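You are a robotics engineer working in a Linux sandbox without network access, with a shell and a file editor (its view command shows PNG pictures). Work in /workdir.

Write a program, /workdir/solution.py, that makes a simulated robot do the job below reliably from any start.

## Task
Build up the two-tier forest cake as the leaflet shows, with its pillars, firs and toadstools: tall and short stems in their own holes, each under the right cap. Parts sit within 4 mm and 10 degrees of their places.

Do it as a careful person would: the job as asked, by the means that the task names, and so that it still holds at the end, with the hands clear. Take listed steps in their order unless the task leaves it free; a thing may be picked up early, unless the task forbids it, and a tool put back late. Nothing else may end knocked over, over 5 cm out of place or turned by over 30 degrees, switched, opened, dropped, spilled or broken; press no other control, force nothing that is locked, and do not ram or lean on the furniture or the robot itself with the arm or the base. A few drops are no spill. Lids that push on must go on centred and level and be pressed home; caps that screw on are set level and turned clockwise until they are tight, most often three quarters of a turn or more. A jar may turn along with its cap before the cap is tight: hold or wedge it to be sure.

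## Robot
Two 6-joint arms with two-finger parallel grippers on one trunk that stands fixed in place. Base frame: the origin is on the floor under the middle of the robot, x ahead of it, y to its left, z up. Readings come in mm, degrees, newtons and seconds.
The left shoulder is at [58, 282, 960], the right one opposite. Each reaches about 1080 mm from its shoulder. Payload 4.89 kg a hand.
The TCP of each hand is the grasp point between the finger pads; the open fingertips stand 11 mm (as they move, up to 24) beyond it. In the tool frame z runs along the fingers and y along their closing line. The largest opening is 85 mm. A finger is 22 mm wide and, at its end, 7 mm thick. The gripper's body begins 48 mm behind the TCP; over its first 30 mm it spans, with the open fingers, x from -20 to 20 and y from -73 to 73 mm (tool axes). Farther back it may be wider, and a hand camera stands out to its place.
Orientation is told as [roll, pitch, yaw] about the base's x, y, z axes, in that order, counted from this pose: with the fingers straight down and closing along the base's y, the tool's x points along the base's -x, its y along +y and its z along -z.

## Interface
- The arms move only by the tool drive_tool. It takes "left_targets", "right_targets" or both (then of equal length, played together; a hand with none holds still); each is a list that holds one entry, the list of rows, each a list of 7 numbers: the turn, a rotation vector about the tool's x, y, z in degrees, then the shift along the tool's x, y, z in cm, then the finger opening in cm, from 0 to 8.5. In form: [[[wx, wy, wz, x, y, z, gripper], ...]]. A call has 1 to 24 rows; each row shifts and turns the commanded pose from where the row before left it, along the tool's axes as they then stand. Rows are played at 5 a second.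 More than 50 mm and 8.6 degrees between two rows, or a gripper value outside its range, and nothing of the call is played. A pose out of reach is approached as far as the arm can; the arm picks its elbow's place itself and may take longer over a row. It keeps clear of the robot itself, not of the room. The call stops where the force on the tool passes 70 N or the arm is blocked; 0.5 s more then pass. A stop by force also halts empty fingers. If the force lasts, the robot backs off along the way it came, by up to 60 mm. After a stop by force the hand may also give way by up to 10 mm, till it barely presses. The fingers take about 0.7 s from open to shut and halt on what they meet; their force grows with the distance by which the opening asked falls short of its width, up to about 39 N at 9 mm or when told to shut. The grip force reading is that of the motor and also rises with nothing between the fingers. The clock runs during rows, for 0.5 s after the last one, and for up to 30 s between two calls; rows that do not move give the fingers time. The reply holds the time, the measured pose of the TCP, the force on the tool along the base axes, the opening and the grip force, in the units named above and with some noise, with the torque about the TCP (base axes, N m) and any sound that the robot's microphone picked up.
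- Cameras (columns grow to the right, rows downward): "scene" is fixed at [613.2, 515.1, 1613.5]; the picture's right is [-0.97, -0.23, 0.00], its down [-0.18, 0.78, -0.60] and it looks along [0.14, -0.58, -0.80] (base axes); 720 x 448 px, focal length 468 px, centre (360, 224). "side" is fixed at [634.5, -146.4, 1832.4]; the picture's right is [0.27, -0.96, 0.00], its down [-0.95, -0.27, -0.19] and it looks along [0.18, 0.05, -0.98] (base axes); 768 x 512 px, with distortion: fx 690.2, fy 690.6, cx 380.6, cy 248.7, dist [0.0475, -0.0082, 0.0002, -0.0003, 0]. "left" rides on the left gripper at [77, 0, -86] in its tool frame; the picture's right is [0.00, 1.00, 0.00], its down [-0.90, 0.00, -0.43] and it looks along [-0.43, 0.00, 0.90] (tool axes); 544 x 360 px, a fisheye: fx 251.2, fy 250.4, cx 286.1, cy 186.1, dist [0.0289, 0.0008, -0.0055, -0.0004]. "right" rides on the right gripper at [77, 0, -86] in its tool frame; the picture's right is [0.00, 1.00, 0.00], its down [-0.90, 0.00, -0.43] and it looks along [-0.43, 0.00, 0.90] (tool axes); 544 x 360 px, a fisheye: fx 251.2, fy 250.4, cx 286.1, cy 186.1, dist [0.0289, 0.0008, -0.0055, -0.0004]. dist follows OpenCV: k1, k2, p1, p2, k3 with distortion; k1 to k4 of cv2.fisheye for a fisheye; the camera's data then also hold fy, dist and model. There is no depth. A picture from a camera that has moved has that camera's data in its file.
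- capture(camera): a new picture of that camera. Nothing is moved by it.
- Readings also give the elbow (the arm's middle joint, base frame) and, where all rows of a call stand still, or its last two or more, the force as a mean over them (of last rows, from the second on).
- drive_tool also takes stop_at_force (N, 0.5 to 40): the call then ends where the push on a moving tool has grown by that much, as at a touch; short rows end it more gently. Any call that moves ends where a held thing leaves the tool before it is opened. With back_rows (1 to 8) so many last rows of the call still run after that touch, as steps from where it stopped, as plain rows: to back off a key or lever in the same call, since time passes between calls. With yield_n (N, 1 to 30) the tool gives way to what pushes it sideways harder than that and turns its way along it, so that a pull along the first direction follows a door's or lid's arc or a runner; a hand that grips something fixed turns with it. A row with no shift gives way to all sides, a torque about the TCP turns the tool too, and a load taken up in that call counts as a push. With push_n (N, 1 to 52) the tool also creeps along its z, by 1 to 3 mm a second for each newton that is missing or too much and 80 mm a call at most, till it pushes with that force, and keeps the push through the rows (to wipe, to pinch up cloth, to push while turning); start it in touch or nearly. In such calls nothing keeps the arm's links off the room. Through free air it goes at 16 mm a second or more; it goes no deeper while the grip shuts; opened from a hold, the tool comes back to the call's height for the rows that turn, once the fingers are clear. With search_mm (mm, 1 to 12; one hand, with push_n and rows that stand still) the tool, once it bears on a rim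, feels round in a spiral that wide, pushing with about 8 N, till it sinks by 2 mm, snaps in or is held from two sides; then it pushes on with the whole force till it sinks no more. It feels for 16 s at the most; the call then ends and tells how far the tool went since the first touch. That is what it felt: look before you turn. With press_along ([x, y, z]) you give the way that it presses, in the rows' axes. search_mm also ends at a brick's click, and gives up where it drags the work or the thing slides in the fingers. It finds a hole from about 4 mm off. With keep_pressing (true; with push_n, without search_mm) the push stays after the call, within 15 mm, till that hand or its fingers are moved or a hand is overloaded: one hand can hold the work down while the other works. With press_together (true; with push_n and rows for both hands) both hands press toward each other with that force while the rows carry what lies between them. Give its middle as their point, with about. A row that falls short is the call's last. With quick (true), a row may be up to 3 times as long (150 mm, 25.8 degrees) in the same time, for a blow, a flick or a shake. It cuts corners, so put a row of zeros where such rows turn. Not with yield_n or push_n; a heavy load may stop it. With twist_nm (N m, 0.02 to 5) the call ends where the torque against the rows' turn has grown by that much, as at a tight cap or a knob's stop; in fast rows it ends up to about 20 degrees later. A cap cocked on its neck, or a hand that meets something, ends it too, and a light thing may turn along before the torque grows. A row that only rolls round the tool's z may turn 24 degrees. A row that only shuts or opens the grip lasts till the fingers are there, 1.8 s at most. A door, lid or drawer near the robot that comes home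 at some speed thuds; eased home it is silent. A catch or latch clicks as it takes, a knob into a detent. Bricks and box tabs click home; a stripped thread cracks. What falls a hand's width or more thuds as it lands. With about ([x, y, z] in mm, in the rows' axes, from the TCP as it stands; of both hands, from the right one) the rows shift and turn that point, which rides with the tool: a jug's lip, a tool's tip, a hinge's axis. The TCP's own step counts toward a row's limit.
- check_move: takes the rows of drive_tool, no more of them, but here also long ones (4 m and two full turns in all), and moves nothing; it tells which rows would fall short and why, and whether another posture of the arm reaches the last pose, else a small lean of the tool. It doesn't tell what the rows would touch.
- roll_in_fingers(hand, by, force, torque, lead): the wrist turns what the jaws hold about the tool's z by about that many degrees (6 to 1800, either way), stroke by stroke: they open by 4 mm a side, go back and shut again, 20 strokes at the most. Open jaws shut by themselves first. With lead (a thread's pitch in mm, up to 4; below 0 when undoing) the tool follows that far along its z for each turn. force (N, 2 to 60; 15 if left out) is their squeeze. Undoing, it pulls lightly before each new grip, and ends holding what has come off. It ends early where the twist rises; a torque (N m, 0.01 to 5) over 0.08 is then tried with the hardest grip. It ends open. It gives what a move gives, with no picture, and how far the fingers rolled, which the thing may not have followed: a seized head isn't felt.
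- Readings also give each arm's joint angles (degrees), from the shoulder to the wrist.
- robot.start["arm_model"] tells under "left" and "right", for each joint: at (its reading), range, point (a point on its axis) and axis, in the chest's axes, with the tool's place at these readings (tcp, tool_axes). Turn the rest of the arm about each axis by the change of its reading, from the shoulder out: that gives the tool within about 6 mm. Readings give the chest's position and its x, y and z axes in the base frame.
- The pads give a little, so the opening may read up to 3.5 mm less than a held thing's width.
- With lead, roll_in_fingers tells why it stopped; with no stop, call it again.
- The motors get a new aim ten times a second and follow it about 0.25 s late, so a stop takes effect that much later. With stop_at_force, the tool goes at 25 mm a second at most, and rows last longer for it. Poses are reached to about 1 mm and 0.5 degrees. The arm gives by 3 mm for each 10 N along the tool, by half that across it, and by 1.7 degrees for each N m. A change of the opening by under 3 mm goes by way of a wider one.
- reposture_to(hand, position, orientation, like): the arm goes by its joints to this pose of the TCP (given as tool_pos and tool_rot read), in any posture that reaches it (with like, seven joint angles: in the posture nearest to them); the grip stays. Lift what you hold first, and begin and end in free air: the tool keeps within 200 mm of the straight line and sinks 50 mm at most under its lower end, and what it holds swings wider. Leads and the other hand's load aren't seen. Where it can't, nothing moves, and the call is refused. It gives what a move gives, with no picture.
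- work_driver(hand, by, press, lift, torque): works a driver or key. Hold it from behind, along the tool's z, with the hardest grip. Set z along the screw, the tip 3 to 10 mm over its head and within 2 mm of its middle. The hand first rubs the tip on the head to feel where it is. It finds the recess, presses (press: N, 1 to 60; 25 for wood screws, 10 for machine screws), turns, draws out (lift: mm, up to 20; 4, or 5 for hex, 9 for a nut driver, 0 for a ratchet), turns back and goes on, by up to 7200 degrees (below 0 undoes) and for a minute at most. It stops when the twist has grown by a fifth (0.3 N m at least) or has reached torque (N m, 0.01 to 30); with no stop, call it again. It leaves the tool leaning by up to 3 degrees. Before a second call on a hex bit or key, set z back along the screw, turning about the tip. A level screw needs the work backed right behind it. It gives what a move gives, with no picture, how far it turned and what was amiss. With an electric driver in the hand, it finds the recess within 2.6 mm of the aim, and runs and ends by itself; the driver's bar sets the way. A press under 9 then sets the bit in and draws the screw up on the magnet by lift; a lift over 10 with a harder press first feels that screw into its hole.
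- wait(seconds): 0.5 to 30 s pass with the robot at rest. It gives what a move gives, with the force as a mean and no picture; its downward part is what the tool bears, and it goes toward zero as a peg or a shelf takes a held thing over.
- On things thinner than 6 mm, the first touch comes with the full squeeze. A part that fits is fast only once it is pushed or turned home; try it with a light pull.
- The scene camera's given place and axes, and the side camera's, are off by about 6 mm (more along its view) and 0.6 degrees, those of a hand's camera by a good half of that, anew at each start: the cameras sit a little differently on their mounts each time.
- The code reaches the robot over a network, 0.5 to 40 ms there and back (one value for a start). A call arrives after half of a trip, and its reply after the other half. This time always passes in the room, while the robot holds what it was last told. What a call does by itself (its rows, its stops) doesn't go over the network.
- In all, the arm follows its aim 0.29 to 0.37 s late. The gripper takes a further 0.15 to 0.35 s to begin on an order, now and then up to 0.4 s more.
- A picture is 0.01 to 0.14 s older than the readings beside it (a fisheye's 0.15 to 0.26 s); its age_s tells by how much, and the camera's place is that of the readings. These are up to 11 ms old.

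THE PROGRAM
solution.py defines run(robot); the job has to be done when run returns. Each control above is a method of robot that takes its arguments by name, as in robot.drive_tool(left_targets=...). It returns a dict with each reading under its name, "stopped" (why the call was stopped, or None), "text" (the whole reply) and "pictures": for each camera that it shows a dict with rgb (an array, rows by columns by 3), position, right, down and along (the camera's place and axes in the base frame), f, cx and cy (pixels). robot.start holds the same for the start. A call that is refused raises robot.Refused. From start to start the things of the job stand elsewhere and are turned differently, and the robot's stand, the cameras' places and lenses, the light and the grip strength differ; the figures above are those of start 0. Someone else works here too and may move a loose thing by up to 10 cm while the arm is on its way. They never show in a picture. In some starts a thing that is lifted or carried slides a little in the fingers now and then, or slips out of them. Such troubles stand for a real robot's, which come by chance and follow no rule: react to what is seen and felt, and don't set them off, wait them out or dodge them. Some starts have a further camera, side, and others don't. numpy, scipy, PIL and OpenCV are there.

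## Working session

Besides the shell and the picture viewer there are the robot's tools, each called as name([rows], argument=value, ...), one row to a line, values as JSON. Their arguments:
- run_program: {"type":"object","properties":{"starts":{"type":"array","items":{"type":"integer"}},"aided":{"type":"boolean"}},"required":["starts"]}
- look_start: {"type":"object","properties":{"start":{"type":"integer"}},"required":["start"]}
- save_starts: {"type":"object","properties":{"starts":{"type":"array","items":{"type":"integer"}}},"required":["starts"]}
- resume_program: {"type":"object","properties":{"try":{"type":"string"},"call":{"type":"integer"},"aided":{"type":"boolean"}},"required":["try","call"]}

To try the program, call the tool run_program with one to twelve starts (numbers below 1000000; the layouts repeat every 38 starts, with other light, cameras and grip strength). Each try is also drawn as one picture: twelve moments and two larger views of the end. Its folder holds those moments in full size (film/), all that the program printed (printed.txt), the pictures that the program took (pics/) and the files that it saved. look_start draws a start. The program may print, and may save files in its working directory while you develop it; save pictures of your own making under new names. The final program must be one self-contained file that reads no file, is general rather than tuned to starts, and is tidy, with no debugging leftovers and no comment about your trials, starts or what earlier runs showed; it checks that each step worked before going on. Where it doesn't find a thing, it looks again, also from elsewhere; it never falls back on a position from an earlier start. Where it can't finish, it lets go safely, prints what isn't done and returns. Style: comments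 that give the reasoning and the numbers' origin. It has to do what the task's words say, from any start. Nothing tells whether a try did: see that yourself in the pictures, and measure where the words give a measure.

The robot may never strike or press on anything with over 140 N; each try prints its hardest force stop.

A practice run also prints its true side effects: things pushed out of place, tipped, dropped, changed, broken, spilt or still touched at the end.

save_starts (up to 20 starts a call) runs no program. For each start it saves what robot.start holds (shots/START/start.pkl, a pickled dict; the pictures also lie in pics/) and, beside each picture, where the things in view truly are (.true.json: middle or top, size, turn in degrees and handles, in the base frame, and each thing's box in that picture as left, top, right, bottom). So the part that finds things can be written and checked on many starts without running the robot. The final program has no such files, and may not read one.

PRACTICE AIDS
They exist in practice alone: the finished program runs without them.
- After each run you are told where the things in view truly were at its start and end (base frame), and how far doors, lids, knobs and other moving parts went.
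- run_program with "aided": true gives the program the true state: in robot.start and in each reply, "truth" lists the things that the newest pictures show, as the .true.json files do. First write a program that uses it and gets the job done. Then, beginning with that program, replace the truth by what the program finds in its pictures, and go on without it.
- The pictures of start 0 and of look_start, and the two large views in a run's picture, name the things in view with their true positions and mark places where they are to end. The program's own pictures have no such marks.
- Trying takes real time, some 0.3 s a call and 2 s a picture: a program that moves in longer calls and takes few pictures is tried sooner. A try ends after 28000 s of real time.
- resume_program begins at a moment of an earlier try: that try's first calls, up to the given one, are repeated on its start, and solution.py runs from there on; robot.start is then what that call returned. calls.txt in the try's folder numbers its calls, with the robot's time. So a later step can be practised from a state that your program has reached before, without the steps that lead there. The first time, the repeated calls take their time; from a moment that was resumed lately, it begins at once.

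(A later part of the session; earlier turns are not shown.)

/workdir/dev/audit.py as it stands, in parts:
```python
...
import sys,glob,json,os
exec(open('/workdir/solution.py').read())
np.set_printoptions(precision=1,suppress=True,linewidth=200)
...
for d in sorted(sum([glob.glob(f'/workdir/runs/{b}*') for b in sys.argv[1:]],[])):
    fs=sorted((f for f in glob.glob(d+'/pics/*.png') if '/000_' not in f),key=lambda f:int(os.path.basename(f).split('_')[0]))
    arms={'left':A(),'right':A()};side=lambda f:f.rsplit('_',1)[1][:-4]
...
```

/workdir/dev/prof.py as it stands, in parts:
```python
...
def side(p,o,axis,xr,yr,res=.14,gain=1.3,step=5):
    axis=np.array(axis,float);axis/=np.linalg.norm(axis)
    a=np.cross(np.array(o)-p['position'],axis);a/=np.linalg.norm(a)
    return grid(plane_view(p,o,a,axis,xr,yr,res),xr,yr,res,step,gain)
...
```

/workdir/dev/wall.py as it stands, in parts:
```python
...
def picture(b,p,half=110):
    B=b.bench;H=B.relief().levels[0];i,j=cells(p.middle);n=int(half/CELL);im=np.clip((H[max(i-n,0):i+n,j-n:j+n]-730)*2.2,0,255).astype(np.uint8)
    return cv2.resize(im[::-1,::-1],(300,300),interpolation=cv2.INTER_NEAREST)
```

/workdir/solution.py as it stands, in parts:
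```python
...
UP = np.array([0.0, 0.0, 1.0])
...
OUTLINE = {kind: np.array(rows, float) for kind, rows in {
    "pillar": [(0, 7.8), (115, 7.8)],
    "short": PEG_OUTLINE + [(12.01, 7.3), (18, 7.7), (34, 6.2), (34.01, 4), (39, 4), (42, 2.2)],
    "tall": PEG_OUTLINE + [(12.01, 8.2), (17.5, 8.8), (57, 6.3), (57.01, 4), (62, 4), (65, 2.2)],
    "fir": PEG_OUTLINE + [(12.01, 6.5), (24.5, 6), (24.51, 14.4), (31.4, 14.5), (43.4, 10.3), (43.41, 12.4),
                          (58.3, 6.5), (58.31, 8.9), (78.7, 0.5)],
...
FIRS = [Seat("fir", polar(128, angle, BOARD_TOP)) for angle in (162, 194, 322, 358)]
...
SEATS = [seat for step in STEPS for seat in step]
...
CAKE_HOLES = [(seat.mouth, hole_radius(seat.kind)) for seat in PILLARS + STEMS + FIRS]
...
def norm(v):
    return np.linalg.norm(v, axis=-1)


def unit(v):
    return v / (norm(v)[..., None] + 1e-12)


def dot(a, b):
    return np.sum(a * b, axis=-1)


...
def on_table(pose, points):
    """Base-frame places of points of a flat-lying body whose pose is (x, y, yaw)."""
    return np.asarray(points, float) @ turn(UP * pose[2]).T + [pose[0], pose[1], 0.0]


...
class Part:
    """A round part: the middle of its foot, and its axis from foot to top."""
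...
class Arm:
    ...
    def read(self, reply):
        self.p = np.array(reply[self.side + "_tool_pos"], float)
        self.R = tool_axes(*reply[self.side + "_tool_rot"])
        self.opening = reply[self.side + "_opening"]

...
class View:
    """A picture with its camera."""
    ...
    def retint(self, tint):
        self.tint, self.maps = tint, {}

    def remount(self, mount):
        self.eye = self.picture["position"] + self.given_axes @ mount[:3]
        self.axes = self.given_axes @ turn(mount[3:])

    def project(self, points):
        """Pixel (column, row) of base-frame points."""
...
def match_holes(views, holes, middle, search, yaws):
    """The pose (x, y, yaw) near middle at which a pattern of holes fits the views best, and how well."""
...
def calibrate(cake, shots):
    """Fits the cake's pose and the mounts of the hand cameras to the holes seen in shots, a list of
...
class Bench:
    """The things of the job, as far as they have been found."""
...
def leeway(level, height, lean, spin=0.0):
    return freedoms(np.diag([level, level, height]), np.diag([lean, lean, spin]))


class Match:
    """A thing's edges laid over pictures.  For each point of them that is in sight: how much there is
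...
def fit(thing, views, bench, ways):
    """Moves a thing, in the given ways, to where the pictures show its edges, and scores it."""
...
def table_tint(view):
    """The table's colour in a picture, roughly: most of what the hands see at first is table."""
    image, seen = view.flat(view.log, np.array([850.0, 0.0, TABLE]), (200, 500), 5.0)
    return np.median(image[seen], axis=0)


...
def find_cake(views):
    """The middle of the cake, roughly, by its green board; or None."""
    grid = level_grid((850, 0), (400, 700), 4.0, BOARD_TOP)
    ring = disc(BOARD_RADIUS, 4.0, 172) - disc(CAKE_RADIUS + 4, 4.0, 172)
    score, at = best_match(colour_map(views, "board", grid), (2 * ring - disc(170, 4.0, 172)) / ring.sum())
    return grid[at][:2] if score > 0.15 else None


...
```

View /workdir/v/a.png

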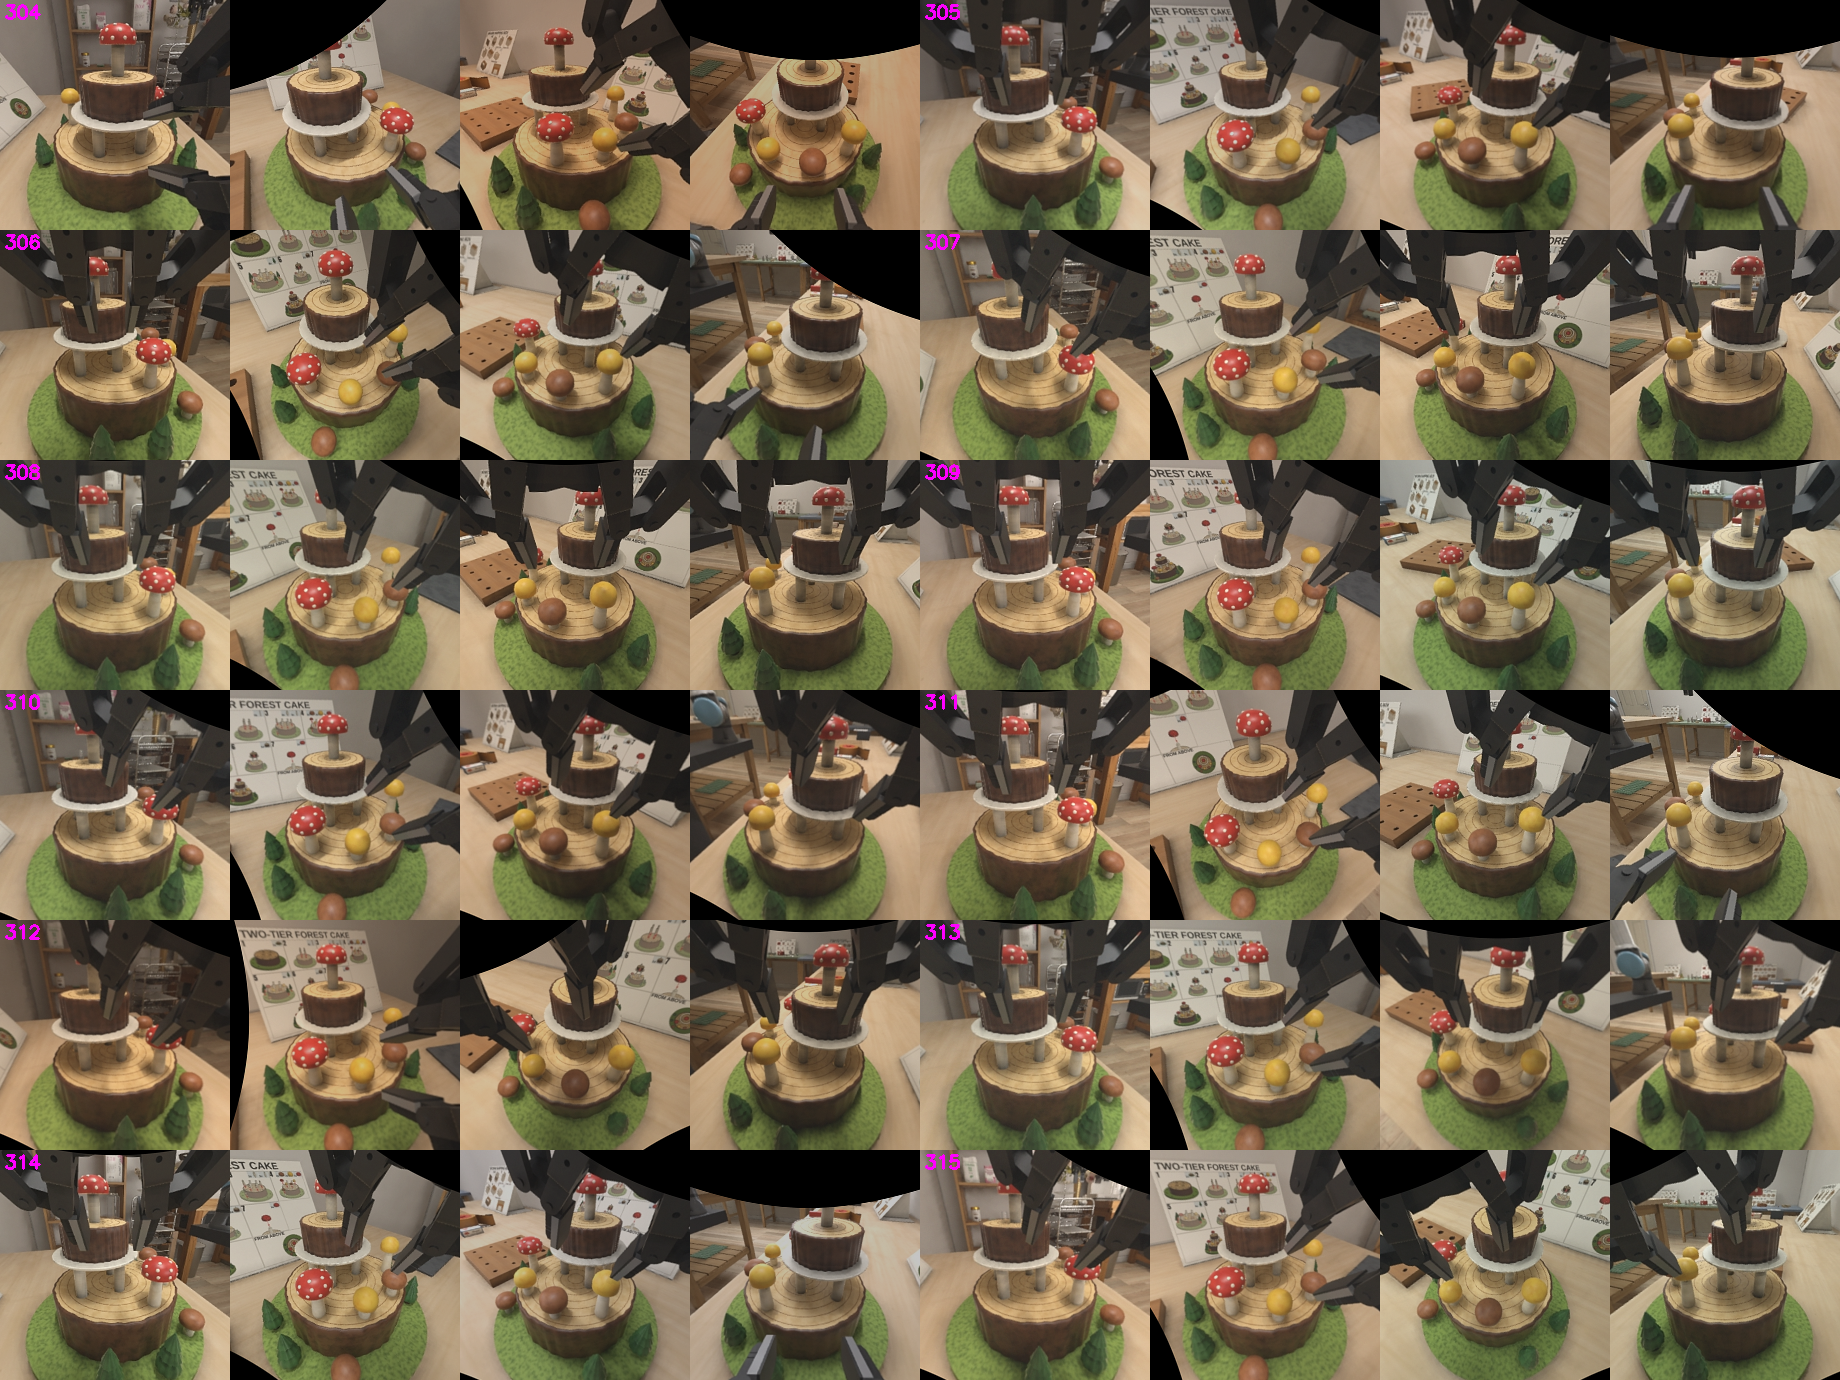

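```bash
cd /workdir && cat > dev/fir313.py <<'EOF'
import sys,glob,json,os
exec(open('/workdir/solution.py').read())
np.set_printoptions(precision=1,suppress=True,linewidth=200)
def bright(im): return np.clip(im*(190/max(np.percentile(im,95),60)),0,255).astype(np.uint8)
class A:
    def __init__(s): s.mount=np.zeros(6)
def load(f):
    p=json.load(open(f[:-3]+'json'));p={k:np.array(v) if isinstance(v,list) else v for k,v in p.items()};p['rgb']=cv2.imread(f)[...,::-1].copy();return View(p)
d='/workdir/runs/036_start313'
fs=sorted((f for f in glob.glob(d+'/pics/*.png') if '/000_' not in f),key=lambda f:int(os.path.basename(f).split('_')[0]))
arms={'left':A(),'right':A()};side=lambda f:f.rsplit('_',1)[1][:-4]
over=[load(f) for f in fs[:2]];[v.retint(table_tint(v)) for v in over]
close=[(arms[side(f)],load(f)) for f in fs[2:6]+fs[11:15]]
pose,_=match_holes([v for _,v in close[:2]+close[4:6]],CAKE_HOLES,np.append(find_cake(over),0),16,np.arange(0.,360,2))
cake,_=calibrate(pose,close)
B=Bench();B.cake=cake;B.built={s:Part(s.kind,on_table(cake,s.foot)) for s in SEATS}
views=[load(f) for f in fs[-4:]];[v.remount(arms[side(f)].mount) for v,f in zip(views,fs[-4:])]
for s in FIRS:
    g=B.built[s];p=fit(g,views,B,leeway(2.5,2.5,4));print(g.foot,p.middle-g.middle,p.lean,p.score,'score at the nominal place',Match(g,views,B,[g]).score)
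g=B.built[FIRS[2]]
ims=[]
late=fs[-34:]
for f in late:
    if side(f) not in arms: continue
    v=load(f);v.remount(arms[side(f)].mount)
    m=g.middle;px=v.project(m[None])[0]
    if not(20<px[0]<524 and 20<px[1]<340) or norm(m-v.eye)>420: continue
    aim=unit(m-v.eye);right=unit(np.cross(aim,UP));down=np.cross(aim,right)
    u,w=np.meshgrid(np.linspace(-1,1,300),np.linspace(-1,1,300));sc=55/norm(m-v.eye)
    im=bright(cv2.remap(v.picture['rgb'],v.project(v.eye+100*(aim+sc*(u[...,None]*right+w[...,None]*down))).astype(np.float32),None,cv2.INTER_CUBIC)).copy()
    for h,r in OUTLINE['fir'][3:]:
        for sg in (-1,1):
            q=g.foot+h*UP+sg*r*right-v.eye;q=q/dot(q,aim)
            cv2.circle(im,(int(150+150*dot(q,right)/sc),int(150+150*dot(q,down)/sc)),2,(255,0,255),-1)
    cv2.putText(im,os.path.basename(f),(4,16),0,.5,(255,255,0),1);ims.append(im)
while len(ims)%6: ims.append(0*ims[0])
cv2.imwrite('/workdir/v/a.png',np.vstack([np.hstack(ims[k:k+6]) for k in range(0,len(ims),6)])[...,::-1])
EOF
python3 dev/fir313.py; head -5 runs/036_start313/calls.txt | cut -c1-250
```

```text
[814.3 -53.2 743.8] [1.  0.5 0.6] 1.4517360233448102 0.4396875938579106 score at the nominal place 0.4107428523823489
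[743.8 -53.3 743.8] [ 1.4 -0.7 -0.1] 0.2364460672905585 0.5140203543707842 score at the nominal place 0.3883459679276902
[ 704.2 -280.   743.8] [-1.3  2.5 -2.5] 0.8575139684983316 0.38785470738354744 score at the nominal place 0.3364699339712908
[ 779.5 -304.3  743.8] [ 0.6  1.  -0.9] 0.7642345147021498 0.4956018288516894 score at the nominal place 0.3893372577928131
1 2.2 s drive_tool
2 4.2 s drive_tool
3 5.1 s drive_tool
4 5.1 s capture
5 8.9 s drive_tool
```

View /workdir/v/a.png

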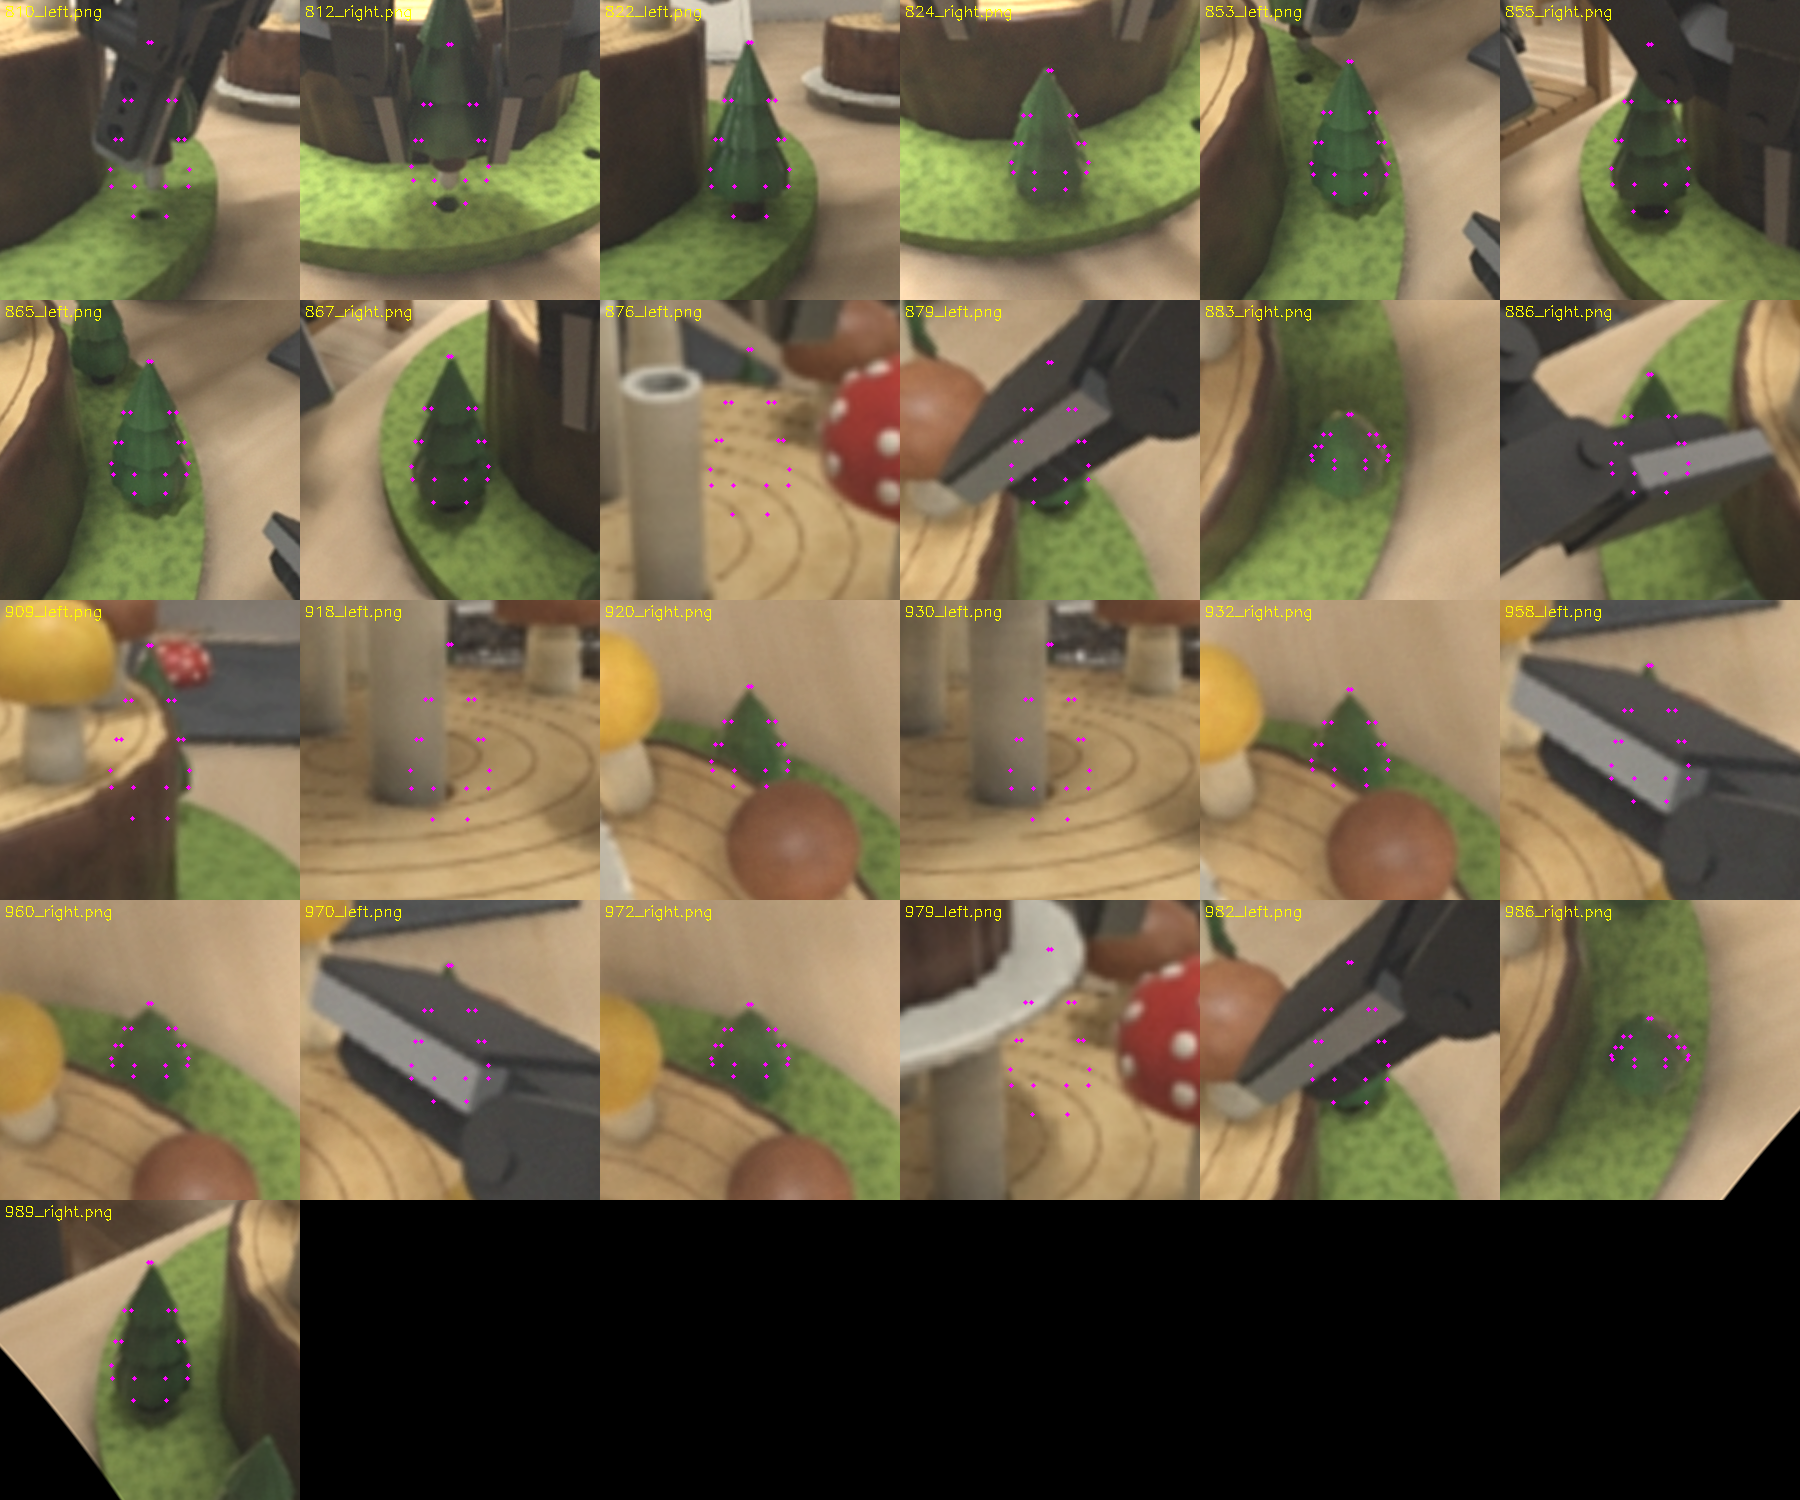

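```bash
cd /workdir && cat >> dev/fir313.py <<'EOF'
for names in (['822_left','824_right'],['865_left','867_right'],['865_left','867_right','989_right','986_right']):
    vs=[]
    for n in names:
        v=load(f'{d}/pics/{n}.png');v.remount(arms[n.split('_')[1]].mount);vs.append(v)
    p=fit(g,vs,B,leeway(2.5,2.5,4));print(names,p.middle-g.middle,round(float(norm(p.middle-g.middle)),1),round(float(p.lean),1),round(float(p.score),2))
EOF
python3 dev/fir313.py | tail -3
cat > dev/truth036.py <<'EOF'
import numpy as np
exec(open('/workdir/solution.py').read())
# cake (x,y,yaw) and the reported end middles of pillars, stems, caps and tier
R={304:((828,-118,2),[(798,-61,815),(855,-60,815),(800,-117,815),(856,-115,815),(827,-89,912),(755,-154,841),(827,-89,965),(799,-194,830),(903,-150,877),(748,-219,765),(748,-219,788),(903,-149,841),(799,-194,854),(861,-193,830),(861,-193,853)]),
305:((813,15,-90),[(871,-13,815),(871,42,815),(815,43,815),(815,-14,815),(843,15,912),(780,89,841),(843,15,965),(738,-15,830),(737,45,854),(715,97,765),(715,97,788),(780,-59,841),(780,-59,877),(737,45,830),(737,-15,853)]),
306:((807,-75,-94),[(862,-107,815),(866,-51,815),(810,-48,815),(806,-104,815),(836,-78,912),(779,0,841),(779,0,876),(715,13,765),(733,-39,854),(733,-39,830),(716,13,788),(769,-146,841),(769,-147,877),(729,-100,830),(729,-101,853)]),
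307:((866,-148,-93),[(867,-176,815),(869,-120,815),(925,-122,815),(923,-178,815),(897,-149,912),(837,-72,841),(837,-72,876),(792,-115,830),(831,-222,877),(790,-175,830),(790,-175,853),(830,-221,841),(792,-116,854),(773,-62,765),(773,-62,788)]),
308:((832,-66,-92),[(889,-95,815),(891,-39,815),(835,-37,815),(832,-93,815),(863,-66,912),(801,10,841),(801,10,876),(736,20,765),(758,-34,854),(755,-94,830),(755,-94,853),(797,-138,841),(797,-138,877),(757,-33,830),(736,20,788)]),
309:((813,-85,-90),[(871,-112,815),(871,-58,815),(815,-57,815),(814,-114,815),(843,-84,912),(780,-12,841),(781,-12,876),(739,-116,830),(738,-54,854),(738,-54,830),(716,-3,788),(779,-159,841),(779,-159,877),(716,-3,765),(739,-116,853)]),
310:((796,-197,-87),[(796,-169,815),(852,-166,815),(856,-223,815),(800,-225,815),(827,-195,912),(759,-125,841),(828,-196,965),(720,-170,830),(766,-273,877),(695,-120,765),(694,-120,788),(766,-273,841),(720,-170,854),(722,-231,830),(722,-230,853)]),
311:((831,-45,-94),[(831,-72,815),(835,-16,815),(891,-20,815),(887,-76,815),(861,-46,912),(803,31,841),(804,32,876),(739,44,765),(758,-8,854),(754,-70,830),(739,44,788),(793,-116,841),(793,-116,877),(758,-9,830),(753,-70,853)]),
312:((836,-136,-82),[(889,-101,815),(834,-108,815),(841,-164,815),(897,-155,815),(866,-132,912),(793,-66,841),(793,-66,876),(728,-67,765),(758,-115,854),(765,-176,830),(728,-67,788),(813,-214,841),(812,-214,877),(757,-115,830),(765,-176,853)]),
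313:((779,-176,-88),[(836,-146,816),(780,-148,816),(781,-204,815),(838,-202,815),(810,-175,912),(744,-103,841),(744,-103,876),(678,-97,765),(703,-148,854),(703,-148,830),(678,-97,788),(748,-250,841),(749,-250,877),(706,-209,830),(706,-209,853)]),
314:((813,15,-90),[(815,-14,815),(871,43,815),(814,43,815),(871,-13,815),(843,14,912),(779,89,841),(843,15,965),(738,-15,830),(781,-59,877),(716,97,765),(739,-15,853),(781,-59,841),(738,46,854),(738,46,830),(716,97,788)]),
315:((867,16,-87),[(870,-11,815),(923,48,815),(867,44,815),(926,-9,815),(896,17,912),(830,89,841),(830,89,876),(764,93,765),(839,-58,877),(794,-19,830),(764,93,788),(838,-59,841),(790,42,854),(790,42,830),(794,-19,853)])}
for k,(c,ps) in R.items():
    mids=np.array([on_table(np.array(c,float),s.foot)+UP*OUTLINE[s.kind][-1,0]/2 for s in SEATS])
    print(k,round(max(norm(mids-np.array(p)).min() for p in ps),1))
EOF
python3 dev/truth036.py
```

```text
['822_left', '824_right'] [-0.8  0.9  1.2] 1.6 0.5 0.52
['865_left', '867_right'] [0.5 0.1 0.1] 0.5 0.4 0.56
['865_left', '867_right', '989_right', '986_right'] [0.5 0.3 0.1] 0.6 0.5 0.53
304 1.7
305 1.1
306 1.5
307 2.5
308 1.5
309 1.5
310 2.1
311 1.5
312 1.7
313 1.3
314 1.2
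315 1.9
```

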